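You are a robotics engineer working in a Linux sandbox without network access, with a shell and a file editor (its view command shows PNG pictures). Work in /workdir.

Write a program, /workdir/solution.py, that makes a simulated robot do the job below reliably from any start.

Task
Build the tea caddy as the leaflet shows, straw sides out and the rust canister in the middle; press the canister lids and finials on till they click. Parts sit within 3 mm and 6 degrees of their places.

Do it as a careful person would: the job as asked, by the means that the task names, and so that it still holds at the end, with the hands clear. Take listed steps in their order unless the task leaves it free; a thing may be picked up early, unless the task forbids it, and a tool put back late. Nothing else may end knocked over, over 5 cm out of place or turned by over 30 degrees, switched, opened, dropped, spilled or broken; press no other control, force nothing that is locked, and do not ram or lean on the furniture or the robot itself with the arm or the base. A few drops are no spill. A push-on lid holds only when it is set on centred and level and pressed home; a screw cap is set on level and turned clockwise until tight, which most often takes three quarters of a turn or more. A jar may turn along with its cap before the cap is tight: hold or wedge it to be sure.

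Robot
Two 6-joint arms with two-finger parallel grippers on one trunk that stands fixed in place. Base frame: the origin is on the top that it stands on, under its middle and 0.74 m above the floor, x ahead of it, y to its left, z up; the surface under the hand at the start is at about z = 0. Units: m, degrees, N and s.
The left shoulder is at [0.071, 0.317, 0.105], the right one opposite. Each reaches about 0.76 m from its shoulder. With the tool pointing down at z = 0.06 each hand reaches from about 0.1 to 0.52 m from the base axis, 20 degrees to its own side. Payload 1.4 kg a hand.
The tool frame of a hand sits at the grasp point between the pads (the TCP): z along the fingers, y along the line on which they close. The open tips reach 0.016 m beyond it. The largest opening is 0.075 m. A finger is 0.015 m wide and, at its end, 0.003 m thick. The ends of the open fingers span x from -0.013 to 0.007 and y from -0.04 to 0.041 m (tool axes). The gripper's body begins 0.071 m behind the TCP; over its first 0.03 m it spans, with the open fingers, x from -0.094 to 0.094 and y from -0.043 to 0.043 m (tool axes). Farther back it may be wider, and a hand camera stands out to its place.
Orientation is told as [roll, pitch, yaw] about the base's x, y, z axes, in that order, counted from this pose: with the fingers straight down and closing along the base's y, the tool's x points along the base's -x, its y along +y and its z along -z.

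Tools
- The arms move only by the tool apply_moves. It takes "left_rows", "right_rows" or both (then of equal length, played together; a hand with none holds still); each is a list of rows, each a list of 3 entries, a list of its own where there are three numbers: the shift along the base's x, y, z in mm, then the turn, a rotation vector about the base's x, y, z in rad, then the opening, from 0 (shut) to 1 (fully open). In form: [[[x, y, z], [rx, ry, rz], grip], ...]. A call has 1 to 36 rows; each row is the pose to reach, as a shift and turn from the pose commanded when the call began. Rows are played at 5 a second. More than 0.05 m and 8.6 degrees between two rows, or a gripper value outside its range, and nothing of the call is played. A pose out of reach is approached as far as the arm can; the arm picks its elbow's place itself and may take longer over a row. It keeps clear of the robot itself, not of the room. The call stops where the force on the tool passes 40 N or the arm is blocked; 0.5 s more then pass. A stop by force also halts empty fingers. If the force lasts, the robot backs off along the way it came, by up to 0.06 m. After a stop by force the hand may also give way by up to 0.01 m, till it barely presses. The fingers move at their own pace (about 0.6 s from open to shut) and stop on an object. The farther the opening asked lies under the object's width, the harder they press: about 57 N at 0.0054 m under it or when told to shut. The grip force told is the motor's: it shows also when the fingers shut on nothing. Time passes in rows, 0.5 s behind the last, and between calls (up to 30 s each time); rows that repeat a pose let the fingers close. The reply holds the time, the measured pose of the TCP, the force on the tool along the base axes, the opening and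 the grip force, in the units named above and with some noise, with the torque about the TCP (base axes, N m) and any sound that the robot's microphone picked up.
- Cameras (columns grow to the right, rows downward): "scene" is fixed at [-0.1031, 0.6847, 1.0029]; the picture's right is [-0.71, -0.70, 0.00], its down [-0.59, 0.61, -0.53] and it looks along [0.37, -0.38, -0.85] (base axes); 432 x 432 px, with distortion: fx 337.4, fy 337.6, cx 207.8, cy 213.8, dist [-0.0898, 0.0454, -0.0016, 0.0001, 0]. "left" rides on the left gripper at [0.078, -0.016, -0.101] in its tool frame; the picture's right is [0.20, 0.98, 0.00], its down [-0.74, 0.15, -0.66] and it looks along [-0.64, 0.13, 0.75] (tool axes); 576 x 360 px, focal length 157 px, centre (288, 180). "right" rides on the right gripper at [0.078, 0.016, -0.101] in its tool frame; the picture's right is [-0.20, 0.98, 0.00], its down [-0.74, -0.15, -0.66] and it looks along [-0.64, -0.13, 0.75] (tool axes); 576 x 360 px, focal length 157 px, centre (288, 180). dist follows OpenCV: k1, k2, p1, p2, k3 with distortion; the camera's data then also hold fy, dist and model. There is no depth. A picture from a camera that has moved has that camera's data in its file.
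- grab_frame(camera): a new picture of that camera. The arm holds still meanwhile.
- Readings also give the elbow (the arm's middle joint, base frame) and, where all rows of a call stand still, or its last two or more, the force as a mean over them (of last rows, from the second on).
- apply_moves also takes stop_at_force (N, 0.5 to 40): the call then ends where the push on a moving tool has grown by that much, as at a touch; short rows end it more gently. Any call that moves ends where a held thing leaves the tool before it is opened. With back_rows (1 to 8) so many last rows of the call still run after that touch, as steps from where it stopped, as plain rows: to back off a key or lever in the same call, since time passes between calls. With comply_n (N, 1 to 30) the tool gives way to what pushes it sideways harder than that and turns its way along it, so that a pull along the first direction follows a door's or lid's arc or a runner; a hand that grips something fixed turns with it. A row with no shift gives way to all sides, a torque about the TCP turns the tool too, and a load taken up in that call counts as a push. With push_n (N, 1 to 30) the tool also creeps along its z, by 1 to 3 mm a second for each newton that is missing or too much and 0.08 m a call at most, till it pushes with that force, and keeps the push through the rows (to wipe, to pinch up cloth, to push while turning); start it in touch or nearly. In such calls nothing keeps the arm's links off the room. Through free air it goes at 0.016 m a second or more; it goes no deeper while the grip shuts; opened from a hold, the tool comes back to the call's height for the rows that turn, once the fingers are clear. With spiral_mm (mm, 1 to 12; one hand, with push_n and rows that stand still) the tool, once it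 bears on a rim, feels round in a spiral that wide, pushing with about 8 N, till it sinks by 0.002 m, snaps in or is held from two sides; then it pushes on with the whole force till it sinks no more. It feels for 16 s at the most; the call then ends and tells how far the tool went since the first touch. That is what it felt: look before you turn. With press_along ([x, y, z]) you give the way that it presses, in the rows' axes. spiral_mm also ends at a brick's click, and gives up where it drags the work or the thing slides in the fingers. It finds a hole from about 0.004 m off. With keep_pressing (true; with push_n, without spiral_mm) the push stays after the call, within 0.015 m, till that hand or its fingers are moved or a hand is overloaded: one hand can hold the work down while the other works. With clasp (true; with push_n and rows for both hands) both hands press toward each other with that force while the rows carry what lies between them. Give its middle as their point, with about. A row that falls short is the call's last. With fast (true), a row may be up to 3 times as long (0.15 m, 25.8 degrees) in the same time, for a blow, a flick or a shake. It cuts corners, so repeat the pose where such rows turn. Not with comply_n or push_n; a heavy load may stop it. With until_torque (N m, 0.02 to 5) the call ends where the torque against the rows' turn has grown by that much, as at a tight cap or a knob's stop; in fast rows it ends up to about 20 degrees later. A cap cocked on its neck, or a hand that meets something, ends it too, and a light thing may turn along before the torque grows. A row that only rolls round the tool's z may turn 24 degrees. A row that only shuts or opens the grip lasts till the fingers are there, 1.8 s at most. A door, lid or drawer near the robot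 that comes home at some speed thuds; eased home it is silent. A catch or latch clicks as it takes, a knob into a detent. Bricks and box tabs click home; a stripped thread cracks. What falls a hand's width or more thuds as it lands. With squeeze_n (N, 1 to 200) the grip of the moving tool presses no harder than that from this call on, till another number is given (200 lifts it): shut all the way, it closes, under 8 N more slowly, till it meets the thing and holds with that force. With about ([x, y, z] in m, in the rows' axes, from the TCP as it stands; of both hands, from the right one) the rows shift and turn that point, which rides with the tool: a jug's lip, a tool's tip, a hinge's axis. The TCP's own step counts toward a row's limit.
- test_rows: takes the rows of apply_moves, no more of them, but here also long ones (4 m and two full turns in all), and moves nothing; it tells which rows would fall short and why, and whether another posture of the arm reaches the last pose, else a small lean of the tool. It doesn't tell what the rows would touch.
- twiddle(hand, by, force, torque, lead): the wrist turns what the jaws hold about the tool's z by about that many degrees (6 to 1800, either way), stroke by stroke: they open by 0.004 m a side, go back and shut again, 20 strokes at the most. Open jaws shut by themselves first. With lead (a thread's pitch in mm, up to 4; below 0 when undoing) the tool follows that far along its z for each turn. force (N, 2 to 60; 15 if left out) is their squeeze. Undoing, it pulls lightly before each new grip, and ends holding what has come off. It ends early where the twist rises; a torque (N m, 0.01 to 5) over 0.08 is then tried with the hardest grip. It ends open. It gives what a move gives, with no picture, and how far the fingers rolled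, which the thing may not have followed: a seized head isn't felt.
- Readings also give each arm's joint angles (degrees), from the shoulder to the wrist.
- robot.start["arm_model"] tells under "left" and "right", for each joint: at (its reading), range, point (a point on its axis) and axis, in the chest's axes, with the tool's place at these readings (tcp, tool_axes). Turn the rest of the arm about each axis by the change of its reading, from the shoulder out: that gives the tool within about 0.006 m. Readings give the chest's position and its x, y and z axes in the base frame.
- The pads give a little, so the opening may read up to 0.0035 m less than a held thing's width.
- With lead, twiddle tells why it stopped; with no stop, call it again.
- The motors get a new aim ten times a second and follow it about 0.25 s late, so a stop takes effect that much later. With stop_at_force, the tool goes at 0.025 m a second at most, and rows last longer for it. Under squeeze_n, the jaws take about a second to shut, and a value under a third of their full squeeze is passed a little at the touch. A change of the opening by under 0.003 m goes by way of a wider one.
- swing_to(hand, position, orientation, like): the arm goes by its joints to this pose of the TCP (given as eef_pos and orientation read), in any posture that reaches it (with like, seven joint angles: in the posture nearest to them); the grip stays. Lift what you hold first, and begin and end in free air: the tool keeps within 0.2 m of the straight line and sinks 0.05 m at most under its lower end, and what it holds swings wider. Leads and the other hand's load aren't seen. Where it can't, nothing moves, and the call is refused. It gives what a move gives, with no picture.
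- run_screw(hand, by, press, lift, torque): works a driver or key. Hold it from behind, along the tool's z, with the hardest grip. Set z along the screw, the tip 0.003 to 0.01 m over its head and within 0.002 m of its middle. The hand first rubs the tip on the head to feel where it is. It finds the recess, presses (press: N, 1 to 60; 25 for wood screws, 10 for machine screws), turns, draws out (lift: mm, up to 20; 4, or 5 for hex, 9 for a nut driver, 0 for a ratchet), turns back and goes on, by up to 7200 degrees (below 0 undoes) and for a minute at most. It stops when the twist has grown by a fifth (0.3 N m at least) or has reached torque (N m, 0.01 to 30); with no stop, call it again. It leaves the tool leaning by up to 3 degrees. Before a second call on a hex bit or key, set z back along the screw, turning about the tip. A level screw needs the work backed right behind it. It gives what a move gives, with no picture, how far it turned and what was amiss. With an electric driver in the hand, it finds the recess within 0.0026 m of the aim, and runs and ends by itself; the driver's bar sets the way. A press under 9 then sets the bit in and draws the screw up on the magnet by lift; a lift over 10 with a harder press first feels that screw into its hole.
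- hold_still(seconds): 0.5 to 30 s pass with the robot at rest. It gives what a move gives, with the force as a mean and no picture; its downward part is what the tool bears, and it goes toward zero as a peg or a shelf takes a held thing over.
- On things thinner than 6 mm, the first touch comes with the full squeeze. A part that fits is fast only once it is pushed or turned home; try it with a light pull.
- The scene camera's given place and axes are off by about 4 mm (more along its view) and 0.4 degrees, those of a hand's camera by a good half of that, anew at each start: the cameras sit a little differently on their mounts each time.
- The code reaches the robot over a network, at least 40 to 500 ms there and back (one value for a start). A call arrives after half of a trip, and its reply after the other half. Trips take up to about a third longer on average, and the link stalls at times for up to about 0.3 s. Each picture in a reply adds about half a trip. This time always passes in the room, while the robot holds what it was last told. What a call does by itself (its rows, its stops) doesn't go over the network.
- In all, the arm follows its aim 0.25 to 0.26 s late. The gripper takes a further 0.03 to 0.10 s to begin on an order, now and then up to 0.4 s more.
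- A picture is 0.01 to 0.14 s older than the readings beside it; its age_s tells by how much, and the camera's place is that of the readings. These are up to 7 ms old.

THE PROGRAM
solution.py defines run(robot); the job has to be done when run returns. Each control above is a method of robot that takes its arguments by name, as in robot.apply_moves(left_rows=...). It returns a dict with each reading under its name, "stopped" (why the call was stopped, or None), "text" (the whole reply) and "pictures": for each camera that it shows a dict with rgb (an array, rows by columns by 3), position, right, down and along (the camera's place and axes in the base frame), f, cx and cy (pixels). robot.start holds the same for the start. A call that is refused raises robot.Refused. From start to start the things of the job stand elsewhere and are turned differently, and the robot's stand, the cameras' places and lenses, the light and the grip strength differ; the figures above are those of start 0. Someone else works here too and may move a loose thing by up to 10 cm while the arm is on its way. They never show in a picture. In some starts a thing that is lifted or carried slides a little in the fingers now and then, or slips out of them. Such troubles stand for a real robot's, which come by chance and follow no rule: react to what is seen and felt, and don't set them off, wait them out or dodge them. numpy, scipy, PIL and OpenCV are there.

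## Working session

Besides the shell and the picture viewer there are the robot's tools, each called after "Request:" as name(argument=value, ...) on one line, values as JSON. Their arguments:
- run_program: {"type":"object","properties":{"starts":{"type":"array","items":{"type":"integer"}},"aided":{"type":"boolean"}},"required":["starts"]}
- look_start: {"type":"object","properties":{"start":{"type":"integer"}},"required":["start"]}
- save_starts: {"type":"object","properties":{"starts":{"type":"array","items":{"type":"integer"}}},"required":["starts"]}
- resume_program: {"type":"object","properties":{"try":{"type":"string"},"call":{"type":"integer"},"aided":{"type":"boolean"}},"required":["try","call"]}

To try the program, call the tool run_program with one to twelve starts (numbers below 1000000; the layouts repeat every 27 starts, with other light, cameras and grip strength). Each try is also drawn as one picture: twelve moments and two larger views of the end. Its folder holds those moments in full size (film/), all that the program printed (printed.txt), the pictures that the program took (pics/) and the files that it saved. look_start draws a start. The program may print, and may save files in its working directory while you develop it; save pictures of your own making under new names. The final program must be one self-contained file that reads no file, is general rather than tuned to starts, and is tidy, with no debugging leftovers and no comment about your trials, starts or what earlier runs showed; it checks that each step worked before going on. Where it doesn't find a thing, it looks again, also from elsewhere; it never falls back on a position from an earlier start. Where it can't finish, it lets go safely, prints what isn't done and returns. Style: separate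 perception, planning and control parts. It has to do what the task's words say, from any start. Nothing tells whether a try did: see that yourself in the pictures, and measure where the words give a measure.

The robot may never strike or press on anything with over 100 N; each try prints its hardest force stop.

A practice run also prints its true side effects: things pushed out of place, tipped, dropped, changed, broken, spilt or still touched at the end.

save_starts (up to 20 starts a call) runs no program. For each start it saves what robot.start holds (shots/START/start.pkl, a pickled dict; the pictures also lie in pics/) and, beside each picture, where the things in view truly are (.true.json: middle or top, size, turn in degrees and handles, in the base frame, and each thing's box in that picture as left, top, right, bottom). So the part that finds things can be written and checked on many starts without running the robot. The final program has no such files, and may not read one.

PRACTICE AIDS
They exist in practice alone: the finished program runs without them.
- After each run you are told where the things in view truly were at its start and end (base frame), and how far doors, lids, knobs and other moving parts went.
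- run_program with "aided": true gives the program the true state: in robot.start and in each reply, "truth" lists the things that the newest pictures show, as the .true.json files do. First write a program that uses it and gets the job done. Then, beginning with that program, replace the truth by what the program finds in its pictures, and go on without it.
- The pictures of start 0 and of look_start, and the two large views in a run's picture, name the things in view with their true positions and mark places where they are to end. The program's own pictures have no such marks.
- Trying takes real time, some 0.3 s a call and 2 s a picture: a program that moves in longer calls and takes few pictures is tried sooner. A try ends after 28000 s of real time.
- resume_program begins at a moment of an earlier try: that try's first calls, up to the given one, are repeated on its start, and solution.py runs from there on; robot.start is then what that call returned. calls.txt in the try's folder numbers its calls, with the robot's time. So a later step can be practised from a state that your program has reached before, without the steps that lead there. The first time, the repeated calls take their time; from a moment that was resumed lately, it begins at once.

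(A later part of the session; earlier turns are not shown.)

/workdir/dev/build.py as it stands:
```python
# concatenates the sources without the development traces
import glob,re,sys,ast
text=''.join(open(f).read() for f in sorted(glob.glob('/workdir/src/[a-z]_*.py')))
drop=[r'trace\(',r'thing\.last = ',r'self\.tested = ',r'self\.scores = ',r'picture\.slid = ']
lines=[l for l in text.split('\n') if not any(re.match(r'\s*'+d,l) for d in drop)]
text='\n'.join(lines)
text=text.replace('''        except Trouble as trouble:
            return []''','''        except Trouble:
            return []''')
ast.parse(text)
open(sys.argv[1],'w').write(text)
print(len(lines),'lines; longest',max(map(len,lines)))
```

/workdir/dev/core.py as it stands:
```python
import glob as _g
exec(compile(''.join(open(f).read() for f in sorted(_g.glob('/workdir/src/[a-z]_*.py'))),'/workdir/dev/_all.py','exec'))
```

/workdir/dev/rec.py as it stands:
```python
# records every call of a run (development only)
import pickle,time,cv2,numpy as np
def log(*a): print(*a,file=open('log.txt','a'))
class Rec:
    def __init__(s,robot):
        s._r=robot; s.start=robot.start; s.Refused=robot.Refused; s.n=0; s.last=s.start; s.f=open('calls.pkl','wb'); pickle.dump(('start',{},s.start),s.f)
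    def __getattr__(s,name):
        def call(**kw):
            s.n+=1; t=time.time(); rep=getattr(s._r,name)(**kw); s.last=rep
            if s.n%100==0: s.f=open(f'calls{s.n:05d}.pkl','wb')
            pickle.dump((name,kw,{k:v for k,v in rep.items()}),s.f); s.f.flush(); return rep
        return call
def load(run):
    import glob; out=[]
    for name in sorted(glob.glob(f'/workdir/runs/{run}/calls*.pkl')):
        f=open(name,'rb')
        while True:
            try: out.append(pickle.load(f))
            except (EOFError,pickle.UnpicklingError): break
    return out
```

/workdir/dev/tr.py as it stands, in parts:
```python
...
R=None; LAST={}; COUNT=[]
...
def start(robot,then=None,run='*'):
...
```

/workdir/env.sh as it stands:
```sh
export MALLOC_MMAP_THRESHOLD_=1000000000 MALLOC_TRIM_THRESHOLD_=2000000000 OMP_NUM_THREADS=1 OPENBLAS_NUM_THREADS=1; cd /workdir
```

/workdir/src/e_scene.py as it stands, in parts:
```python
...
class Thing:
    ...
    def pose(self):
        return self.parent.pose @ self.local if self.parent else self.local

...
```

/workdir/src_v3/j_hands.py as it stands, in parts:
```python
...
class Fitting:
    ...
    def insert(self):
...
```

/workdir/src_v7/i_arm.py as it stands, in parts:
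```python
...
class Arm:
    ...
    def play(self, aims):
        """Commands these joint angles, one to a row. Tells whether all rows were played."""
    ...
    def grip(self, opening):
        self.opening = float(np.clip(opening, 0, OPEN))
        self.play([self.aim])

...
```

```bash
cd /workdir; . ./env.sh; cp -r src src_v8; python dev/build.py /workdir/built_v8.py; cat dev/tr.py; cat src/i_arm.py
```

```text
2283 lines; longest 152
# tracing, recording and checkpoints for development runs
import glob,core,pickle,copyreg,time,os,numpy as np,cv2,traceback
from core import *
from rec import Rec,log
from dv import overlay
np.set_printoptions(linewidth=220,suppress=True,precision=1,floatmode='fixed')
KINDS={k.name:k for k in [v for v in vars(core).values() if isinstance(v,Kind)]+CANISTERS+list(PANELS.values())}
def kind_named(n): return KINDS[n]
copyreg.pickle(Kind,lambda k:(kind_named,(k.name,)))
R=None; LAST={}; COUNT=[]
_look=Arm.look
def look(self): p=_look(self); LAST[self.side]=p; p.n=R.n; return p
Arm.look=look
def sd(sc,a,b):
    n=len(sc.doubt); J=np.linalg.solve(pivot(a.pose[:3,3]),a.sway(n)-b.sway(n)); return np.sqrt(np.diag(J@sc.doubt@J.T))*np.r_[[1000]*3,[1/DEG]*3]
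def trace(tag,job=None,arm=None,thing=None,pose=None):
    U=np.r_[[1000]*3,[1/DEG]*3]
    if tag=='checkpoint':
        if 'taken' not in R.last and 'left_eef_pos' not in R.last: return
        rb={s:(a.robot,a.reply) for s,a in job.arms.items()}; P=job.pictures; job.pictures=[]; snaps={}
        for a in job.arms.values(): a.robot=None; snaps[a]=a.snapshot; a.snapshot=None; a.reply={k:v for k,v in a.reply.items() if k!='pictures'}
        pickle.dump(job,open(f'cp{R.n}.pkl','wb')); job.pictures=P; np.savetxt(f'cp{R.n}.key',key(R.last))
        for s,a in job.arms.items(): a.robot,a.reply=rb[s]; a.snapshot=snaps[a]
        log(f'== checkpoint {R.n} t={max(a.reply.get("time",0) for a in job.arms.values()):.0f} cpu={time.process_time():.0f} real={time.time()-T0:.0f}'); return
    if not tag: return
    if tag.startswith('TROUBLE'):
        COUNT.append(tag)
        if len(COUNT)>7 or time.time()-T0>2700: log(R.n,tag); raise Hopeless('dev guard')
    if tag=='move':
        m=arm; log('move',m and (m.side,m.thing.kind.name,(m.thing.pose[:3,3]*1000).round(),'to',(m.seat.pose[:3,3]*1000).round(),'relay'*(not any(m.seat in A for _,A in job.steps)),'cost %.1f lean %.0f'%(m.cost,np.degrees(np.arccos(-m.grip[2,2].clip(-1,1)))))); return
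    if thing is None: log(R.n,tag); return
    if pose.shape==(6,): log(R.n,tag,pose*U); return
    h=arm.hand; e=gap(pose@thing.local,h.pose@thing.local) if arm.load is thing else gap(pose,h.pose); s=f'{R.n} {tag:9s} err {e*U} F {arm.force.round().astype(int)} w {h.width*1000:.1f}'
    p=LAST.get(arm.side)
    if p is not None and p.n==R.n:
        L=getattr(thing,'last',{}); s+=f" seen {thing.seen} {L.get('share',0):.2f}/{L.get('contrast',0):.2f}/{L.get('chi',0):.0f}/n{L.get('n',0)}"
        if arm.load is thing: s+=f" {'S'*bool(getattr(p,'slid',0))}in {thing.local[:3,3]*1000} sd {sd(job.scene,thing,job.plinth)[:3]} pl {job.plinth.seen}"
        miss=[t.kind.name for t in job.scene.things if t.seen is False and size(t.pose[:3,3]-h.pose[:3,3])<.2]
        if miss: s+=' miss '+','.join(miss)
        os.makedirs('ov',exist_ok=True); cv2.imwrite(f'ov/{R.n:04d}.jpg',overlay(job.scene,p,4,apply(thing.pose,thing.shape.centre),70,[t for t in job.scene.bodies(p) if size(t.pose[:3,3]-h.pose[:3,3])<.2],f'{R.n} {tag}'),[1,92])
        pickle.dump((p.n,arm.side,p.camera,h.pose,h.width,[(t.kind.name,t.pose,t is arm.load) for t in job.scene.things]),open('views.pkl','ab'))
    else:
        t=arm.reply['text']; extra=[l for l in t.split('\n') if not any(l.startswith(k) for k in ('time','left_','right_','chest'))]
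        if extra: s+=' | '+' / '.join(extra)[:260]
    log(s)
core.trace=trace
def key(r): return 1000*(np.r_[[*r['pictures'].values()][0]['position'],[*r['pictures'].values()][0]['along']] if 'taken' in r else np.r_[r['left_eef_pos'],r['right_eef_pos']])
def refresh(job):
    for t in job.scene.things: t.shape=t.kind.shape; t.__dict__.setdefault("surprise",0)
    new,job.scene.stands=caddy(job.plinth,[t for t in job.scene.things if t.kind is RACKS][0])
    old=[a for _,A in job.steps for a in A]
    for _,B in new:
        for b in B:
            a=min([a for a in old if a.kind is b.kind],key=lambda a:size(a.local[:3,3]-b.local[:3,3])+(size(a.on.local[:3,3]-b.on.local[:3,3])))
            b.part,b.done=a.part,a.done
    job.steps=new; fresh=Job.__new__(Job)
    for h in job.scene.hands.values(): h.__dict__.setdefault('refused',[])
    for a in job.arms.values(): a.__dict__.setdefault('snapshot',None); a.hand.probe=a.probe
    job.scene.trunk=[(np.eye(4), MAST)] + [(upright(*hand.chain.foot), FOOT) for hand in job.scene.hands.values()]
    for k,v in dict(trouble=Trouble('x'),whim=0).items(): job.__dict__.setdefault(k,v)
def start(robot,then=None,run='*'):
    global R,T0
    R=Rec(robot); T0=time.time()
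    try:
        if robot.start.get('time',9)>1:
            ns=sorted(glob.glob(f'/workdir/runs/{run}/cp*.key'),reverse=True); f=min(ns,key=lambda f:round(size(np.loadtxt(f)-key(robot.start)),1))
            log('resuming',f); job=pickle.load(open(f[:-3]+'pkl','rb')); R.n=int(f.split('/cp')[1][:-4]); refresh(job)
            for a in job.arms.values(): a.robot=R
        else: job=Job(R)
        try:
            if not job.steps: job.survey()
            (then or Job.build)(job)
        except Trouble as e: log('GAVE UP',e)
        job.clear_away(); log('undone',job.left_undone()); print('undone',job.left_undone())
    except Exception: log(traceback.format_exc()); print(traceback.format_exc()[-300:])
_li=Lost.__init__
Lost.__init__=lambda self,thing: Exception.__init__(self,thing) if isinstance(thing,str) else _li(self,thing)
def some(k):
    def then(job):
        n=k
        for _,seats in job.steps:
            while n and not all(s.done for s in seats): job.fill_one([s for s in seats if not s.done]); n-=1
    return then

def dropping(spots,k=1):
    """drop the next parts over these spots (None: a free place), then go on"""
    def then(job):
        orig=Job.set_down; left=list(spots); seen=[]
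        def sd(self,arm,seat):
            if not left or arm.load in seen: return orig(self,arm,seat)
            spot=left.pop(0); seen.append(arm.load)
            if spot is None: spot=next(free_places(self.scene,arm.load,[arm.side]))[:2,3]
            elif isinstance(spot,str): spot=apply(self.plinth.pose,eval(spot))[:2]
            tool=arm.hand.pose.copy(); a=np.arctan2(*(spot-arm.hand.chain.foot)[::-1])-np.arctan2(*(tool[:2,3]-arm.hand.chain.foot)[::-1])
            tool=frame(turn([0,0,a])@tool[:3,:3],(*spot,0.1)); arm.reach(tool,0.17); log(R.n,'DROP at',arm.load.pose[:3,3]*1000)
            arm.opening=OPEN; arm.play([arm.aim,arm.aim+np.r_[.04,0,0,0,0,0],arm.aim+np.r_[.08,0,0,0,0,0]]); arm.grip(0)
        Job.set_down=sd; some(k)(job)
    return then

def standing(modes):
    def then(job):
        orig=Arm.open_around; arm=job.arms['left']; sc=job.scene; mode=[None]
        def oa(self,width):
            if mode[0]!='A':
                self.opening=width+2.6*MM; self.play([self.hand.angles+self.droop]*2)
                p=job.look(self); trace('narrow',job,self,cur[0],self.hand.pose)
            orig(self,width)
            p=job.look(self); trace('wide',job,self,cur[0],self.hand.pose)
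        Arm.open_around=oa; cur=[None]
        P=sorted([t for t in sc.things if t.kind in PANELS.values()],key=lambda t:-t.shape.radius); todo=list(modes); rng=np.random.default_rng(1)
        for t in P:
            cur[0]=t
            while todo:
                mode[0]=todo.pop(0)
                places=[p for p in itertools.islice(free_places(sc,t,['left']),60)]; rng.shuffle(places); tk=Options.to_take(sc,t,t.pose); tk.costs['right'][:]=np.inf
                ms=[best_move(t,tk,Seat(t.kind,p,[]),Options.to_take(sc,t,p)) for p in places[:8]]; m=min(ms,key=cost_of); trace('move',job,m)
                job.take(m); job.set_down(arm,m.seat); log('RESULT',mode[0],t.kind.name,t.seen,round(t.quality,2))
                if not t.seen and t.quality<.4: sc.put(t,t.pose,ON_TABLE); t.shape=Shape([Block(PALE,0,6,square(75,62))]); t.kind=Kind('flat',t.shape); break
    return then


# =============================================================================
# Control: one arm
# =============================================================================

class Trouble(Exception):
    """A step did not go as planned."""


class Hopeless(Trouble):
    """Trying again will not help."""


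class Lost(Trouble):
    def __init__(self, thing):
        super().__init__("the " + thing.kind.name + " is not where it was")
        self.thing = thing


class Arm:
    """Moves one arm to true poses. Its joints are springs with friction, so each is aimed a little beyond its goal."""
    FRICTION = np.array([0.17, 0.28, 0.22, 0.2, 0.2, 0.2]) * DEG
    STIFFNESS = np.array([80, 80, 80, 10, 10, 10])

    def __init__(self, robot, scene, side):
        self.robot, self.scene, self.side, self.hand = robot, scene, side, scene.hands[side]
        self.aim, self.droop, self.short, self.snapshot = self.hand.angles, np.zeros(6), False, None
        self.opening, self.load, self.clicked, self.reply = OPEN, None, False, robot.start
        self.hand.probe = self.probe

    def call(self, control, **arguments):
        """Uses one of the robot's controls, and listens for a click."""
        try:
            reply = control(**arguments)
        except self.robot.Refused as refusal:
            raise Trouble("the robot refused a call: %s" % refusal) from refusal
        self.clicked |= bool(re.search("^heard.*(snap|click)", reply["text"], re.MULTILINE))
        return reply

    @property
    def force(self):
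        return np.array(self.reply[self.side + "_force"])

    def rows(self, aims, opening):
        """The rows that command these joint angles."""
        start, *poses = self.hand.chain.forward([self.aim, *aims])[0]
        rows, turned = [], np.zeros(3)
        for step in (gap(start, pose) for pose in poses):
            turned = min(step[3:], step[3:] - 2 * np.pi * unit(step[3:]), key=lambda vector: size(vector - turned))
            rows.append([list(step[:3] / MM), list(turned), min(opening / OPEN, 1.0)])
        return {self.side + "_rows": rows}

    def probe(self, postures, opening):
        """Asks the robot, without moving, through how many of these postures it would go before it meets its own body."""
        lofted = self.room().lofted
        way = [self.aim, lofted(self.aim, 0.2), lofted(postures[0], 0.2), lofted(postures[0], 0.125)]
        way = joined(self.hand, way, 0.2, 30 * DEG)[1:]
        text = self.call(self.robot.test_rows, **self.rows([*way, *postures], opening))["text"]
        met = re.search(r"row (\d+): the arm would meet the robot's body", text)
        trace("probe %d %s" % (len(way), text[text.find("("):][:60]))
        return max(int(met[1]) - len(way) - 1, 0) if met and int(met[1]) >= len(way) else len(postures)

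    def play(self, aims):
        """Commands these joint angles, one to a row. Tells whether all rows were played."""
        aims = list(np.clip(aims, self.hand.chain.low, self.hand.chain.high))
        aims = list(joined(self.hand, [self.aim, aims[0]], 0.04, 8 * DEG)[1:-1]) + aims
        for first in range(0, len(aims), 36):
            batch = aims[first:first + 36]
            self.reply = self.call(self.robot.apply_moves, **self.rows(batch, self.opening))
            self.scene.follow(self.hand, self.hand.read(self.reply))
            self.aim, self.short = batch[-1], "out of reach" in self.reply["text"]
            halted = self.reply["stopped"] or (self.short and abs(self.aim - self.droop - self.hand.angles).max() > 5 * DEG)
            if "would meet" in self.reply["text"]:
                self.hand.refused.append(self.hand.angles)
            if halted or self.short:
                trace("halted %s %s" % (self.reply["stopped"], self.short and self.reply["text"].split("out of reach")[1][35:130].split("\n")[0]))
                self.aim = self.hand.angles + self.droop
            if self.load and self.hand.width < 0.4 * self.load.width:
                raise Lost(self.let_go())
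            if halted:
                return False
        return True

    def let_go(self):
        """Notes that the hand is empty, and gives what it held."""
        thing, self.load = self.load, None
        return self.scene.put(thing, thing.pose, spreads(0.6, 1, 1, 1.5))

    def run_along(self, path, free=True):
        """Takes the joints' readings along a path. In free air, what they miss at the end is allowed for from then on."""
        aims, lag, last = [], np.zeros(6), self.hand.angles
        for angles in path:
            lag, last = np.clip(lag + 1.5 * (angles - last), -self.FRICTION, self.FRICTION), angles
            aims.append(angles + self.droop + lag)
        done = self.play(aims)
        if done and free and not self.short:
            miss = np.clip(path[-1] - self.hand.angles, -2 * DEG, 2 * DEG)
            self.droop = np.clip(self.droop + 0.8 * miss - 0.55 * np.clip(miss, -0.3 * DEG, 0.3 * DEG), -5 * DEG, 5 * DEG)
        return done

    def room(self, extra=()):
        return Room(self.scene, self.hand, max(self.opening, self.hand.width), self.load, extra=extra)

    def travel(self, goal, extra=()):
        """Goes to a posture by a way that keeps clear of things."""
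        others = [piece for hand in self.scene.hands.values() if hand is not self.hand for piece in body_of(hand, hand.angles)]
        corners = self.room([*others, *extra]).way_to(goal)
        if corners is None:
            self.hand.refused.append(goal)
            raise Trouble("no clear way for the " + self.side + " arm")
        path = [goal][:len(corners) < 2]
        for leg in zip(corners, corners[1:]):
            path += [*joined(self.hand, leg, 0.03, 7 * DEG)[1:], leg[1]]
        if not self.run_along(path):
            raise Trouble("the " + self.side + " arm was stopped on its way")

    def reach(self, pose, height=0.0):
        """Travels to a pose, or to the posture at this height above it."""
        self.travel(self.room().lofted(self.hand.angles_for(pose)[0][0], height))

    def rise(self, height):
        """Draws the hand straight up to this height."""
        room = self.room()
        levels = np.arange(height, self.hand.pose[2, 3], -0.02)[::-1]
        if len(levels):
            corners = [self.hand.angles] + [room.lofted(self.hand.angles, level) for level in levels]
            self.run_along(joined(self.hand, corners, 0.022, 7 * DEG)[1:])

    def lift(self, height):
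        """Draws the hand straight up by this much, or as far as the arm reaches."""
        path, margins = self.hand.angles_for(straight(self.hand.pose, raised(self.hand.pose, height), 0.008))
        path = path[np.minimum.accumulate(margins) > -1.5 * DEG]
        if len(path):
            self.run_along(path)

    def slide(self, pose, step=0.008, free=True):
        """Goes to a pose in a straight line."""
        path, margins = self.hand.angles_for(straight(self.hand.pose, pose, step))
        if margins.min() < -1.5 * DEG:
            raise Trouble("out of the " + self.side + " arm's reach")
        if not self.run_along(path, free):
            raise Trouble("the " + self.side + " arm was stopped")

    def settle(self, pose, tolerance, points=((0, 0, 0),), tries=4, free=True):
        """Goes to a pose, and tries again while one of these points of the tool misses its place."""
        for _ in range(tries):
            misses = (apply(pose, points) - apply(self.hand.pose, points)) * (1, 1, 0.4)
            if np.linalg.norm(misses, axis=1).max() < tolerance and size(gap(self.hand.pose, pose)[3:]) < DEG:
                break
            self.slide(pose, 0.004, free)

    def press(self, force, point, angles=None):
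        """Bears straight down at a point with this force, from this posture or the present one."""
        angles = self.hand.angles if angles is None else angles
        torques = np.r_[0, 0, -force, np.cross(point, (0, 0, -force))] @ self.hand.slopes[:, Hand.OFFSET]
        aim = angles + self.droop + torques / self.STIFFNESS
        self.play(np.vstack([joined(self.hand, [self.aim, aim], 0.005, 1.5 * DEG)[1:], aim]))

    def grip(self, opening):
        self.opening = float(np.clip(opening, 0, OPEN))
        self.play([self.aim])

    def open_around(self, width):
        """Opens the fingers off a thing of this width. If they jam between other things, they close a little again."""
        self.opening = min(width + 2 * Options.GAP, OPEN)
        self.play([self.hand.angles + self.droop] * 2)
        if self.hand.width < self.opening - 2 * MM:
            trace("jammed %.1f" % (self.hand.width / MM))
            self.grip(max(self.hand.width - 2 * MM, width + 0.5 * MM))

    def look(self):
        picture = Picture(self.call(self.robot.grab_frame, camera=self.side)["pictures"][self.side], self.hand)
        self.hand.grey = picture.grey
        return picture
```

```bash
cd /workdir; cat src/h_plan.py
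```

```text
# =============================================================================
# Planning: which hand takes which part, how, and to where
# =============================================================================

class Seat:
    """A place for a part. catches are the heights (mm) above it at which the part may snag on its way down."""

    def __init__(self, kind, local, catches, on=None, clicks=False):
        self.kind, self.local, self.catches, self.on, self.clicks = kind, local, np.array(catches) * MM, on, clicks
        self.part, self.done = None, False

    @property
    def base(self):
        return self.on and self.on.part

    @property
    def pose(self):
        return self.base.pose @ self.local if self.on else self.local

    @property
    def entry(self):
        """Where the part should be as it meets its first catch, but at the seat's height."""
        return self.pose

    @property
    def upright(self):
        return self.local[2, 2] > 0.5

    @property
    def risk(self):
        """The cost of leaving a part here: a panel on its edge may fall over on the open table."""
        return 25 * (self.kind in PANELS.values() and self.upright and not self.on)

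    @property
    def deep(self):
        return self.hover > 0.016

    @property
    def hover(self):
        return max(self.catches, default=0.005) + 0.007


class Grooves(Seat):
    """The seat of a panel, which follows the mouths of the grooves that its ends go into."""

    def __init__(self, kind, local, on, posts):
        super().__init__(kind, local, [59.5], on)
        self.posts = [post for post in posts if size(post.local[:3, 3] - local[:3, 3]) < kind.feet.max() + 0.012]

    @property
    def entry(self):
        if not all(post.part for post in self.posts):
            return self.pose
        mouths = np.array([inverse(self.pose) @ post.part.pose @ POSTS.turns @ (0.0105, 0, 0.0595, 1) for post in self.posts])[..., :3]
        mouths = np.where(mouths[..., 2:] > 0.03, mouths, 1)
        mouths = [m[np.linalg.norm(m, axis=1).argmin(), :2] for m in mouths]
        if len(mouths) == 1:
            mouths.append(mouths[0] - (2 * np.sign(mouths[0][0]) * (self.kind.feet.max() - 0.002), 0))
        a, b = sorted(mouths, key=lambda mouth: mouth[0])
        return self.pose @ upright(*(a + b) / 2, 0, np.arctan2(*(b - a)[::-1]))


def filled_by(thing):
    seat = Seat(thing.kind, np.eye(4), [])
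    seat.part = thing
    return seat


def at(x, y, z, yaw=0):
    return upright(x * MM, y * MM, z * MM, yaw * DEG)


def caddy(plinth, rack):
    """The leaflet's steps, each a name and the seats that it fills in any order; and the stands for panels.

    A stand keeps a panel from falling over while it is taken anew: a slot of the rack, or a groove for one end.
    """
    ground, board = filled_by(plinth), filled_by(rack)
    rings = [Seat(kind, at(*ring, 17.7), [2.9], ground) for kind, ring in zip(CANISTERS, RINGS)]
    posts = [Seat(POSTS, at(*rod, 17.7), [78.3, 56.3], ground) for rod in RODS]
    ends = [Grooves(PANELS[41], at(x, 0, 17.7, yaw), ground, posts) for x, yaw in ((80, 90), (-80, 270))]
    sides = [Grooves(PANELS[71], at(0, y, 17.7, yaw), ground, posts) for y, yaw in ((-50, 0), (50, 180))]
    collar = Seat(COLLARS, at(0, 0, 77.5), [18.5], ground)
    steps = [("canisters", [ring]) for ring in rings] + [
        ("canister lids", [Seat(CAPS, at(0, 0, 37.3), [5.2], ring, clicks=True) for ring in rings]),
        ("posts", posts), ("short panels", ends), ("long panels", sides), ("collar", [collar]),
        ("finials", [Seat(FINIALS, at(*rod, 87.7), [8.3], ground, clicks=True) for rod in RODS]),
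        ("sunburst lid", [Seat(SUNBURSTS, at(0, 0, 3.5), [6.5], collar)])]
    stands = [Grooves(PANELS[41], at(30 * i, 50 * j, 17.7, yaw), ground, posts) for i, j in CORNERS for yaw in (0, 180)]
    for half, kind in PANELS.items():
        for way in (np.eye(4), frame(turn([0, np.pi / 2, 0]), (-29.5 * MM, 0, half * MM))):
            stands += [Seat(kind, slot @ spin @ way, [11.2], board) for _, slot in SLOTS for spin in spins(2)]
    return steps, stands


class Move:
    """One hand takes a thing where it is so wide, with the tool at `grip` in its axes, and sets it down at the seat."""

    def __init__(self, cost, side, thing, grip, width, seat):
        self.cost, self.side, self.thing, self.grip, self.width, self.seat = cost, side, thing, grip, width, seat


NO_MOVE = Move(np.inf, None, None, None, 0, None)
DETOUR = 3.0


def withdrawn(tools, height, pose):
    """Poses of the tool raised by this height; from a thing whose pose is on the table, a leaning tool also draws back."""
    tools = raised(tools, height)
    tools[..., :2, 3] -= tools[..., :2, 2] * height * (pose[2, 3] < 0.003)
    return tools


class Options:
    """What it costs each hand to be at a thing in some pose, for each of the thing's turns and grips."""
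    RISE, BERTH, GAP = 0.035, 0.007, 0.0035

    def __init__(self, scene, kind, pose, way_out, spare, without, fussy=1.0, held=None):
        grips, widths, extra = (kind.grips, kind.widths, kind.costs) if not held \
            else (inverse(held.local)[None], np.array([held.width]), np.zeros(1))
        meant = pose @ kind.turns[:, None] @ grips
        tools, lean = off_the_table(meant), np.arccos(np.clip(-meant[..., 2, 2], -1, 1))
        fit = (lean < 62 * DEG) & (abs(tools[..., 2, 1]) < 0.3) & (tools[..., 2, 3] < meant[..., 2, 3] + 6 * MM)
        self.scene, self.tools, self.way_out, self.openings = scene, tools, way_out, widths + 2 * spare
        self.axes = np.array([place[:2, 3] for place, _ in scene.trunk])
        near = np.linalg.norm((tools @ (0, 0, -0.07, 1))[..., None, :2] - self.axes, axis=-1).min(-1) < 0.22
        self.costs, self.unchecked = {}, {side: near.copy() for side in scene.hands}
        for hand in [held.parent] if held else scene.hands.values():
            costs = self.costs[hand.side] = np.full(lean.shape, np.inf)
            for width in np.unique(widths[fit.any(0)]):
                chosen, room = fit & (widths == width), Room(scene, hand, width + 2 * spare, without=without)
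                costs[chosen] = self.strain(room, [way_out(tools[chosen], share) for share in (0, 0.5, 1)], spare, bool(held))
            costs += fussy * ((lean / (28 * DEG)) ** 2 + extra / 2)

    @staticmethod
    def strain(room, stages, spare, forced):
        """The cost of being near the joints' ends and near things, at the worst of these stages of the tool."""
        stages = [room.hand.angles_for(tools) for tools in stages]
        slack = np.min([margin for _, margin in stages], 0) / DEG
        clear, fine = np.full(len(slack), -np.inf), slack > (-0.7 if forced else 0)
        if fine.any():
            clear[fine] = np.min([room.clearance(angles[fine]) for angles, _ in stages], 0) / MM
        cost = (stages[0][0][:, 5] / (160 * DEG)) ** 2 + np.maximum(0, 2 - slack / 4) + 3 * np.maximum(0, 1.5 - slack)
        cost += np.maximum(0, min(spare / MM, 5) - clear) + 4 * np.maximum(0, 0.5 - clear)
        return np.where(clear > -4, cost + room.reluctance(stages[0][0]), np.inf)

    def bears_out(self, side, grip):
        """Whether a grip's least cost stands. Near its own body the robot is asked how much farther it would let the hand go."""
        hand, way = self.scene.hands[side], (self.costs[side][:, grip].argmin(), grip)
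        if not self.unchecked[side][way]:
            return True
        tool, self.unchecked[side][way] = self.tools[way], False
        inward = np.r_[unit(min(self.axes - tool[:2, 3], key=size)), -1, 0, 0, 0]
        tools = [self.way_out(tool, share) for share in (1, 0.5)] + [nudged(tool, inward * mm * MM) for mm in range(0, 10, 2)]
        cost = (np.inf, np.inf, np.inf, 12, 5, 2, 0.7, 0)[hand.probe(hand.angles_for(tools)[0], self.openings[grip])]
        self.costs[side][way] += cost
        return not cost

    @classmethod
    def to_take(cls, scene, thing, pose, without=()):
        return cls(scene, thing.kind, pose, lambda tools, share: withdrawn(tools, share * cls.RISE, pose),
                   cls.BERTH, [thing, *without])

    @classmethod
    def to_set(cls, scene, seat, without=(), held=None):
        return cls(scene, seat.kind, seat.pose, lambda tools, share: raised(tools, share * max(seat.hover, cls.RISE)),
                   cls.GAP, without, 3.5 if seat.on else 1.0, held)

    @property
    def handiest(self):
        return min(self.costs, key=lambda side: self.costs[side].min())

    @property
    def least(self):
        return self.costs[self.handiest].min()


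def best_move(thing, taking, seat, setting):
    while True:
        totals = {side: costs.min(0) + setting.costs[side].min(0) for side, costs in taking.costs.items()}
        side = min(totals, key=lambda side: totals[side].min())
        kind, grip = thing.kind, totals[side].argmin()
        if np.isinf(totals[side][grip]) or (taking.bears_out(side, grip) and setting.bears_out(side, grip)):
            tool = kind.turns[taking.costs[side][:, grip].argmin()] @ kind.grips[grip]
            return Move(totals[side][grip], side, thing, tool, kind.widths[grip], seat)


def cost_of(move):
    return move.cost


def best_spin(scene, held, seat):
    """How a held thing is best turned at a seat, in the seat's axes; None if its hand cannot put it there."""
    options, side = Options.to_set(scene, seat, [held], held), held.parent.side
    while np.isfinite(options.least):
        if options.bears_out(side, 0):
            return held.kind.turns[options.costs[side].argmin()]
    return None


def free_places(scene, thing, sides):
    """Poses on the open table, among the other things, that suit these hands, the handiest first."""
    others = [(other.pose, other.shape) for other in scene.things if other is not thing]
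    others += scene.trunk
    table = cv2.convexHull(np.float32([pose[:2, 3] for pose, _ in others]))
    spots = [spot for spot in itertools.product(np.arange(0.14, 0.7, 0.02), np.arange(-0.5, 0.8, 0.02))
             if cv2.pointPolygonTest(table, spot, False) > 0]
    spots.sort(key=lambda spot: sum(abs(size(spot - scene.hands[side].chain.foot) - 0.28) for side in sides))
    turned = [upright(yaw=yaw * DEG) for yaw in range(0, 360, 30)]
    ways = turned[:1 if thing.kind.round else 12 // (thing.kind.turns[:, 2, 2] > 0).sum()]
    if thing.lies:
        ways = ways * (thing.kind not in PANELS.values()) + [way @ rest.pose for rest in thing.kind.rests[1:] for way in turned]
    for need in (0.045, 0.02):
        used = []
        for spot in spots[:200]:
            if all(size(np.subtract(spot, other)) > 0.05 for other in used):
                poses = [upright(*spot) @ way for way in ways]
                poses = [pose for pose in poses if room_around(pose, thing.shape, others) > need]
                used += [spot] if poses else []
                yield from poses


def stops(scene, thing, sides):
    """Seats where a thing may be left for a while: the vacant stands that suit it, then free places."""
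    others = [(other.pose, other.shape) for other in scene.things if other is not thing and other.kind in PANELS.values()]
    for stand in scene.stands:
        if stand.kind is thing.kind and (stand.upright or thing.lies):
            if room_around(stand.pose, thing.shape, others) > 0.01:
                yield stand
    for pose in free_places(scene, thing, sides):
        yield Seat(thing.kind, pose, [])


def relay(scene, thing, taking, seat, setting):
    """The best move of a thing to a stop, costed together with its way on from there to the seat.

    A thing that lies may need several stops before it stands.
    """
    best, known = NO_MOVE, []
    for stop in itertools.islice(stops(scene, thing, [taking.handiest, setting.handiest]), 48):
        leaving = Options.to_take(scene, thing, stop.pose)
        coming = Options.to_set(scene, stop, [thing]) if stop.on else leaving
        ways_on = [(seat, setting, -DETOUR)] + known * (not stop.upright)
        onward = min(best_move(thing, leaving, there, options).cost + DETOUR + rest for there, options, rest in ways_on) + stop.risk
        known.append((stop, coming, onward))
        move = best_move(thing, taking, stop, coming)
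        move.cost += DETOUR + onward
        best = min(best, move, key=cost_of)
        if best.cost < taking.least + DETOUR + setting.least + 1.5:
            break
    return best


def unblocking(scene, thing, setting):
    """The best move that takes a loose part out of the way to a thing, costed together with what is then left to do."""
    def distance(other):
        return size(other.pose[:2, 3] - thing.pose[:2, 3])

    loose = [other for other in scene.things if other is not thing and not other.parent and len(other.kind.grips) and distance(other) < 0.25]
    least = Options.to_take(scene, thing, thing.pose, loose).least
    for other in sorted(loose, key=distance, reverse=True):
        rest = [one for one in loose if one is not other]
        loose = rest if Options.to_take(scene, thing, thing.pose, rest).least < least + 3 else loose
    best = NO_MOVE
    for other in loose if np.isfinite(least) else ():
        taking = Options.to_take(scene, other, other.pose)
        for stop in itertools.islice(stops(scene, other, [taking.handiest]), 10):
            move = best_move(other, taking, stop, Options.to_take(scene, other, stop.pose))
            move.cost += (1 + len(loose)) * DETOUR + least + setting.least
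            best = min(best, move, key=cost_of)
    return best


def plan(scene, things, seats, whim, draws):
    """The best move of one of these things to one of these seats, or else a move that makes that easier.

    A whim above 0 shakes the costs, so that a move that has failed is not made again in just the same way.
    """
    takings = {thing: Options.to_take(scene, thing, thing.pose) for thing in things}
    for options in takings.values():
        for costs in options.costs.values():
            costs += whim * (draws.random() + draws.random(costs.shape[1]) + draws.random((len(costs), 1)))
    settings = {seat: Options.to_set(scene, seat, [seat.part]) for seat in seats}
    pairs = [(thing, takings[thing], seat, settings[seat]) for thing in things for seat in seats if thing.kind is seat.kind]
    best = min([NO_MOVE] + [best_move(*pair) for pair in pairs], key=cost_of)
    for thing, taking, seat, setting in sorted(pairs, key=lambda pair: pair[1].least + pair[3].least):
        if taking.least + DETOUR + setting.least + 1 < best.cost:
            best = min(best, relay(scene, thing, taking, seat, setting), key=cost_of)
        if taking.least > 4 * DETOUR and 4 * DETOUR + setting.least < best.cost:
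            best = min(best, unblocking(scene, thing, setting), key=cost_of)
    return best if np.isfinite(best.cost) else None


class Pecks:
    """Chooses where to aim a part (x, y and turn, in its seat's axes), given where it did not go in."""

    def __init__(self, feet):
        draws, reach = np.random.default_rng(0), np.linalg.norm(feet, axis=1).max()
        self.errors = draws.normal(size=(900, 3)) * draws.choice([0.6, 1.0, 1.8], (900, 1)) * (MM, MM, 0.5 * DEG * (reach > 0))
        self.errors[0], self.odds, self.feet = 0, np.ones(900), feet

    def apart(self, aims):
        """How far the worst of the part's feet is from its place, for each aim and each error that there may be."""
        shifts = np.reshape(aims, (-1, 1, 1, 3)) - self.errors[:, None]
        return np.linalg.norm(shifts[..., :2] + shifts[..., 2:] * self.feet[:, 1::-1] * (-1, 1), axis=-1).max(-1)

    def failed(self, landing):
        self.odds *= 1 - 0.9 * np.exp(-(self.apart(landing)[0] / (1.0 * MM)) ** 3)

    def best(self):
        if self.odds.min() == 1:
            return self.errors[0]
        return self.errors[(np.exp(-(self.apart(self.errors[:300]) / (1.1 * MM)) ** 2) @ self.odds).argmax()]
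```

```bash
cd /workdir; . ./env.sh; grep -l "left the tool" runs/*/log.txt; for f in $(grep -l "left the tool" runs/*/log.txt); do echo == $f; grep -B6 -A3 "left the tool" $f | cut -c1-210 | grep -v probe; done | head -90
```

```text
runs/017_start6/log.txt
runs/019_start56/log.txt
runs/022_start62/log.txt
runs/024_start44/log.txt
runs/034_start53/log.txt
== runs/017_start6/log.txt
522 off seat [ 0.1  0.5  0.1 -0.1 -0.3  0.2]
== checkpoint 522 t=752 cpu=146 real=1249
move ('left', 'long panel', array([406.0, 457.0,   5.0]), 'to', array([365.0, 212.0,  18.0]), '', 'cost 0.7 lean 10')
524 shifted? rack False
524 shifted? rack False
524 TROUBLE the rack is not where it was
535 halted stopped in row 12 (left hand): the held thing left the tool; the commanded pose is now the measured one False
535 skip view the left arm was stopped on its way
545 found again rack at [347.3 547.2   0.1] from [386.9 462.7]
== checkpoint 545 t=837 cpu=205 real=1443
== runs/019_start56/log.txt
558 shifted? plinth False
558 TROUBLE the plinth is not where it was
565 found again plinth at [231.4 227.2   0.2] from [231.1 227.5]
567 shifted? plinth False
567 shifted? plinth False
567 TROUBLE the plinth is not where it was
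569 halted stopped in row 21 (left hand): the held thing left the tool; the commanded pose is now the measured one False
569 TROUBLE the collar is not where it was
GAVE UP dev guard
undone ['collar', 'finials', 'sunburst lid']
== runs/022_start62/log.txt
move ('left', 'collar', array([ 265.0, -135.0,   -1.0]), 'to', array([230.0, 138.0,  78.0]), '', 'cost 0.8 lean 10')
509 above     err [0.0 0.0 0.0 0.0 0.0 0.0] F [ 0 -2  1] w 40.2 seen True 0.94/0.86/3/n370
511 take      err [ 0.5  2.2 -2.7  0.4 -0.0 -0.1] F [ 1 -3  1] w 40.2 seen True 0.93/0.80/1/n469
514 take0     err [ 1.0  0.2  2.7 -0.4 -0.3 -0.1] F [1 0 1] w 40.2 seen True 0.92/0.70/1/n584
516 gripped   err [ 0.2  0.2  1.8 -0.3 -0.0 -0.2] F [-1  3  0] w 24.9 | left joints allow a turn about the tool's z of: [110.0, -130.0]
519 lifted    err [0.0 0.0 0.0 0.0 0.0 0.0] F [ 2 -6  0] w 24.9 seen True 0.78/0.62/1/n502 Sin [ 1.7 50.8 20.7] sd [0.6 0.4 0.5] pl None
520 halted stopped in row 9 (left hand): the held thing left the tool; the commanded pose is now the measured one False
520 TROUBLE the collar is not where it was
528 found again collar at [ 241.1 -133.5    0.7] from [278.6 -61.1]
== checkpoint 528 t=783 cpu=148 real=1129
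== runs/024_start44/log.txt
move ('right', 'sunburst lid', array([ 512.0, -240.0,   -1.0]), 'to', array([160.0,   0.0,   0.0]), 'relay', 'cost 4.0 lean 10')
837 above     err [0.0 0.0 0.0 0.0 0.0 0.0] F [-2  0 -1] w 33.7 seen True 0.78/0.56/1/n188
839 take      err [-2.5  2.7  1.1 -0.1  0.2  0.1] F [0 1 0] w 33.7 seen True 0.79/0.61/2/n231
842 take0     err [ 1.6 -1.5  3.3  0.1 -0.3 -0.2] F [7 0 2] w 33.7 seen True 0.90/0.80/4/n269
846 gripped   err [ 0.1 -0.4 -1.6 -0.1 -0.0  0.2] F [0 0 1] w 18.8 | right joints allow a turn about the tool's z of: [160.0, -80.0]
849 lifted    err [0.0 0.0 0.0 0.0 0.0 0.0] F [ 0  0 -2] w 18.8 seen True 0.90/0.80/3/n258 Sin [ 4.3  0.2 30.1] sd [0.6 0.6 0.7] pl None
850 halted stopped in row 9 (right hand): the held thing left the tool; the commanded pose is now the measured one False
850 TROUBLE the sunburst lid is not where it was
857 found again sunburst lid at [ 459.1 -164.7   -0.1] from [382.8 -82.5]
== checkpoint 857 t=1135 cpu=208 real=1830
== runs/034_start53/log.txt
283 above     err [0.0 0.0 0.0 0.0 0.0 0.0] F [ 0 -1  1] w 56.1 seen True 0.97/0.99/0/n36
285 take      err [-1.0 -2.6  0.6 -0.3  0.3  0.1] F [ 1 -1 -1] w 56.1 seen True 1.00/0.93/2/n53
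288 take0     err [-0.6 -0.1  2.2 -0.2  0.1  0.1] F [1 0 0] w 56.1 seen True 0.95/0.78/1/n66
290 gripped   err [-0.3  0.1  2.0 -0.1  0.0  0.2] F [ 1 -1  1] w 41.6 | left joints allow a turn about the tool's z of: [70.0, -120.0]
293 lifted    err [0.0 0.0 0.0 0.0 0.0 0.0] F [ 0  1 -3] w 41.6 seen True 0.98/0.61/0/n59 Sin [-0.2 -0.1 19.4] sd [0.5 0.5 0.7] pl None
295 halted stopped in row 10 (left hand): the held thing left the tool; the commanded pose is now the measured one False
295 TROUBLE the canister lid is not where it was
302 found again canister lid at [138.9   2.8  -0.1] from [216.5  78.4]
== checkpoint 302 t=501 cpu=109 real=812
```

```bash
cd /workdir; . ./env.sh; cat >> dev/tr.py <<'EOF'

GUARD=[7,2700]
def slipping(names,then=None,seed=0):
    """lets go of the named kinds (one entry each) early in the carry"""
    def go(job):
        left=list(names); seen=[]; orig=Arm.run_along; rng=np.random.default_rng(int(abs(job.plinth.pose[0,3])*1e5)%1000+seed); GUARD[:]=7+2*len(names),6000
        def ra(self,path,free=True):
            if self.load and self.load not in seen and len(path)>=9 and free and job.errand is None and any(self.load.kind.name.endswith(n) for n in left):
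                k=min(int(rng.integers(6,12)),len(path)-2); left.remove(next(n for n in left if self.load.kind.name.endswith(n))); seen.append(self.load)
                orig(self,path[:k],free); log(R.n,'DROP',self.load.kind.name,'at',self.load.pose[:3,3]*1000)
                self.opening=min(self.load.width+.012,OPEN); self.play([self.aim]*2); self.grip(0)
                log(R.n,'DROP did not fall'); return orig(self,path[k:],free)
            return orig(self,path,free)
        Arm.run_along=ra; (then or Job.build)(job)
    return go
EOF
sed -i 's/if len(COUNT)>7 or time.time()-T0>2700:/if len(COUNT)>GUARD[0] or time.time()-T0>GUARD[1]:/' dev/tr.py
cat > solution.py <<'EOF'
import sys; sys.path.insert(0,'/workdir/dev'); import tr
def run(robot): tr.start(robot, tr.slipping(['canister','post','panel','finial']))
EOF
cat dev/st.py
```

```text
# st.py run... : one line per run: per move (kind:pecks) and troubles
import sys,re
for run in sys.argv[1:]:
    L=open(f'/workdir/runs/{run}/log.txt').read().split('\n'); out=[]; cur=None
    for l in L:
        if l.startswith('move') and "'" in l:
            k=l.split("'"); cur=[k[1][0]+'.'+k[3].split()[-1][:4]+('~' if 'relay' in l else '')+re.search(r'lean (\d+)',l).group(1),0]; out.append(cur)
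        elif 'halted' in l and out and 'halted' in out[-1][0]: out[-1][1]+=1
        elif cur and ' stuck ' in l: cur[1]+=1
        elif re.search('TROUBLE|jammed|slid down|DROP|found|slipped|shifted|skip|halted|looking|GAVE|Error|astray|recoloured|flipped|undone',l): out.append(['['+re.sub(r'\s+',' ',l)[:80]+']',0])
    cp=[l for l in L if l.startswith('==')]
    print(run,' '.join(a+(':%d'%b if b else '') for a,b in out),cp[-1] if cp else '','probes',sum(' probe ' in l for l in L),sum(' probe ' in l and 'body' in l for l in L),'\n')
```

Request:
run_program(starts=[48,57,58,60])

```text
start 48: the program ran to its end; ended at 1040 s after 1016 calls; force stops 0; side effects: none; picture: runs/035_start48/film.png
truly, at the start (base frame, m): caddy plinth middle [0.34, 0.23, 0.048], turned -90.0 degrees; teal tea canister middle [0.152, 0.433, 0.021], turned 174.0 degrees; rust tea canister middle [0.587, 0.508, 0.021], turned 177.0 degrees; golden tea canister middle [0.378, 0.665, 0.021], turned 141.0 degrees; grooved post middle [0.256, 0.59, 0.03], turned -147.0 degrees; grooved post middle [0.453, 0.537, 0.03], turned -86.0 degrees; grooved post middle [0.507, 0.155, 0.03], turned -48.0 degrees; grooved post middle [0.197, 0.319, 0.03], turned 102.0 degrees; short straw panel middle [0.378, 0.437, 0.035], turned -99.0 degrees; short straw panel middle [0.418, 0.43, 0.035], turned -99.0 degrees; long straw panel middle [0.457, 0.424, 0.035], turned -99.0 degrees; long straw panel middle [0.497, 0.418, 0.035], turned -99.0 degrees; caddy collar middle [0.348, 0.021, 0.005], turned 6.0 degrees; sunburst lid middle [0.515, -0.008, 0.016], turned 90.0 degrees; canister lid middle [0.346, -0.132, 0.006], turned 113.0 degrees; canister lid middle [0.611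, -0.089, 0.006], turned 57.0 degrees
truly, at the end (base frame, m): caddy plinth middle [0.333, 0.284, 0.048], turned -89.0 degrees; teal tea canister middle [0.334, 0.237, 0.039], turned -35.0 degrees; rust tea canister middle [0.333, 0.283, 0.039], turned 88.0 degrees; golden tea canister middle [0.333, 0.33, 0.039], turned 157.0 degrees; grooved post middle [0.284, 0.203, 0.048], turned 92.0 degrees; grooved post middle [0.381, 0.365, 0.048], turned -89.0 degrees; grooved post middle [0.384, 0.205, 0.048], turned 1.0 degrees; grooved post middle [0.282, 0.363, 0.048], turned -179.0 degrees; short straw panel middle [0.33, 0.434, 0.012], turned -112.0 degrees; short straw panel middle [0.418, 0.43, 0.035], turned -99.0 degrees; long straw panel middle [0.457, 0.424, 0.035], turned -99.0 degrees; long straw panel middle [0.497, 0.418, 0.035], turned -99.0 degrees; caddy collar middle [0.348, 0.021, 0.005], turned 6.0 degrees; sunburst lid middle [0.515, -0.008, 0.016], turned 90.0 degrees; canister lid middle [0.333, 0.33, 0.061], turned -6.0 degrees; canister lid middle [0.333, 0.283, 0.061], turned 118.0 degrees
undone ['short panels', 'long panels', 'collar', 'finials', 'sunburst lid']

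start 57: the program ran to its end; ended at 1397 s after 2227 calls; force stops 0; side effects: none; picture: runs/035_start57/film.png
truly, at the start (base frame, m): caddy plinth middle [0.34, 0.23, 0.048], turned -90.0 degrees; teal tea canister middle [0.361, 0.682, 0.021], turned -61.0 degrees; rust tea canister middle [0.512, 0.736, 0.021], turned 90.0 degrees; golden tea canister middle [0.064, 0.619, 0.021], turned 0.0 degrees; grooved post middle [0.606, 0.597, 0.03], turned 116.0 degrees; grooved post middle [0.443, 0.515, 0.03], turned -119.0 degrees; grooved post middle [0.499, 0.324, 0.03], turned -73.0 degrees; grooved post middle [0.343, 0.374, 0.03], turned 72.0 degrees; short straw panel middle [0.249, 0.503, 0.035], turned -87.0 degrees; short straw panel middle [0.289, 0.505, 0.035], turned -87.0 degrees; long straw panel middle [0.329, 0.507, 0.035], turned -87.0 degrees; long straw panel middle [0.369, 0.509, 0.035], turned -87.0 degrees; caddy collar middle [0.241, -0.042, 0.005], turned -83.0 degrees; sunburst lid middle [0.556, -0.012, 0.016], turned 11.0 degrees; canister lid middle [0.455, -0.144, 0.006], turned -60.0 degrees; canister lid middle [0.295, -0.294, 0.006], turned 21.0 degrees
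truly, at the end (base frame, m): caddy plinth middle [0.34, 0.23, 0.048], turned -90.0 degrees; grooved post middle [0.39, 0.31, 0.048], turned 90.0 degrees; grooved post middle [0.39, 0.15, 0.048], turned -90.0 degrees; short straw panel middle [0.301, 0.427, 0.03], turned -126.0 degrees; short straw panel middle [0.289, 0.505, 0.035], turned -87.0 degrees; long straw panel middle [0.329, 0.507, 0.035], turned -87.0 degrees; long straw panel middle [0.369, 0.509, 0.035], turned -87.0 degrees; caddy collar middle [0.241, -0.042, 0.005], turned -83.0 degrees; sunburst lid middle [0.556, -0.012, 0.016], turned 11.0 degrees; brass finial middle [0.444, 0.186, 0.012], turned -46.0 degrees; brass finial middle [0.184, 0.356, 0.012], turned 118.0 degrees; brass finial middle [0.417, -0.081, 0.012], turned 9.0 degrees
undone ['short panels', 'long panels', 'collar', 'finials', 'sunburst lid']

start 58: the program ran to its end; ended at 724 s after 438 calls; force stops 0; side effects: none; picture: runs/035_start58/film.png
truly, at the start (base frame, m): caddy plinth middle [0.35, 0.246, 0.048], turned -94.0 degrees; teal tea canister middle [0.338, 0.717, 0.021], turned -5.0 degrees; rust tea canister middle [0.51, 0.546, 0.021], turned 3.0 degrees; golden tea canister middle [0.166, 0.374, 0.021], turned -87.0 degrees; grooved post middle [0.292, 0.53, 0.03], turned 102.0 degrees; grooved post middle [0.362, 0.559, 0.03], turned 59.0 degrees; grooved post middle [0.467, 0.352, 0.03], turned -77.0 degrees; grooved post middle [0.129, 0.51, 0.03], turned -4.0 degrees; short straw panel middle [0.277, 0.417, 0.035], turned -73.0 degrees; short straw panel middle [0.316, 0.429, 0.035], turned -73.0 degrees; long straw panel middle [0.354, 0.441, 0.035], turned -73.0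 degrees; long straw panel middle [0.392, 0.453, 0.035], turned -73.0 degrees; caddy collar middle [0.26, -0.001, 0.005], turned -175.0 degrees; sunburst lid middle [0.499, -0.072, 0.016], turned 31.0 degrees; canister lid middle [0.327, -0.216, 0.006], turned 12.0 degrees; canister lid middle [0.491, 0.095, 0.006], turned -128.0 degrees
truly, at the end (base frame, m): caddy plinth middle [0.35, 0.246, 0.048], turned -94.0 degrees; teal tea canister middle [0.347, 0.199, 0.039], turned 134.0 degrees; rust tea canister middle [0.351, 0.245, 0.039], turned -91.0 degrees; golden tea canister middle [0.353, 0.292, 0.039], turned -106.0 degrees; grooved post middle [0.292, 0.53, 0.03], turned 102.0 degrees; grooved post middle [0.362, 0.559, 0.03], turned 59.0 degrees; grooved post middle [0.335, 0.331, 0.048], turned -91.0 degrees; grooved post middle [0.129, 0.51, 0.03], turned -4.0 degrees; short straw panel middle [0.277, 0.417, 0.035], turned -73.0 degrees; short straw panel middle [0.316, 0.429, 0.035], turned -73.0 degrees; long straw panel middle [0.354, 0.441, 0.035], turned -73.0 degrees; long straw panel middle [0.392, 0.453, 0.035], turned -73.0 degrees; caddy collar middle [0.26, -0.001, 0.005], turned -175.0 degrees; sunburst lid middle [0.499, -0.072, 0.016], turned 31.0 degrees; canister lid middle [0.351, 0.245, 0.061], turned -61.0 degrees; canister lid middle [0.353, 0.292, 0.061], turned 23.0 degrees
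undone ['posts', 'short panels', 'long panels', 'collar', 'finials', 'sunburst lid']

start 60: the program ran to its end; ended at 305 s after 104 calls; force stops 0; side effects: none; picture: runs/035_start60/film.png
truly, at the start (base frame, m): caddy plinth middle [0.318, 0.213, 0.048], turned -88.0 degrees; teal tea canister middle [0.525, 0.655, 0.021], turned -69.0 degrees; rust tea canister middle [0.436, 0.714, 0.021], turned 123.0 degrees; golden tea canister middle [0.45, 0.591, 0.021], turned 30.0 degrees; grooved post middle [0.28, 0.559, 0.03], turned 0.0 degrees; grooved post middle [0.145, 0.416, 0.03], turned 138.0 degrees; grooved post middle [0.425, 0.194, 0.03], turned -81.0 degrees; grooved post middle [0.27, 0.511, 0.03], turned -138.0 degrees; short straw panel middle [0.328, 0.483, 0.035], turned -107.0 degrees; short straw panel middle [0.367, 0.471, 0.035], turned -107.0 degrees; long straw panel middle [0.405, 0.459, 0.035], turned -107.0 degrees; long straw panel middle [0.443, 0.447, 0.035], turned -107.0 degrees; caddy collar middle [0.235, -0.024, 0.005], turned -95.0 degrees; sunburst lid middle [0.471, -0.099, 0.016], turned 146.0 degrees; canister lid middle [0.529, -0.247, 0.006], turned -149.0 degrees; canister lid middle [0.333, -0.186, 0.006], turned 70.0 degrees
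truly, at the end (base frame, m): caddy plinth middle [0.318, 0.213, 0.048], turned -88.0 degrees; teal tea canister middle [0.489, 0.577, 0.028], turned -87.0 degrees; rust tea canister middle [0.436, 0.714, 0.021], turned 123.0 degrees; golden tea canister middle [0.446, 0.592, 0.021], turned 30.0 degrees; grooved post middle [0.28, 0.559, 0.03], turned 0.0 degrees; grooved post middle [0.425, 0.194, 0.03], turned -81.0 degrees; grooved post middle [0.27, 0.511, 0.03], turned -138.0 degrees; short straw panel middle [0.328, 0.483, 0.035], turned -107.0 degrees; short straw panel middle [0.367, 0.471, 0.035], turned -107.0 degrees; long straw panel middle [0.405, 0.459, 0.035], turned -107.0 degrees; long straw panel middle [0.443, 0.447, 0.035], turned -107.0 degrees; caddy collar middle [0.235, -0.024, 0.005], turned -95.0 degrees; sunburst lid middle [0.471, -0.099, 0.016], turned 146.0 degrees; canister lid middle [0.529, -0.247, 0.006], turned -149.0 degrees; canister lid middle [0.333, -0.186, 0.006], turned 70.0 degrees; canister lid middle [0.438, -0.255, 0.006], turned 138.0 degrees
undone ['canisters', 'canisters', 'canisters', 'canister lids', 'posts', 'short panels', 'long panels', 'collar', 'finials', 'sunburst lid']
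```

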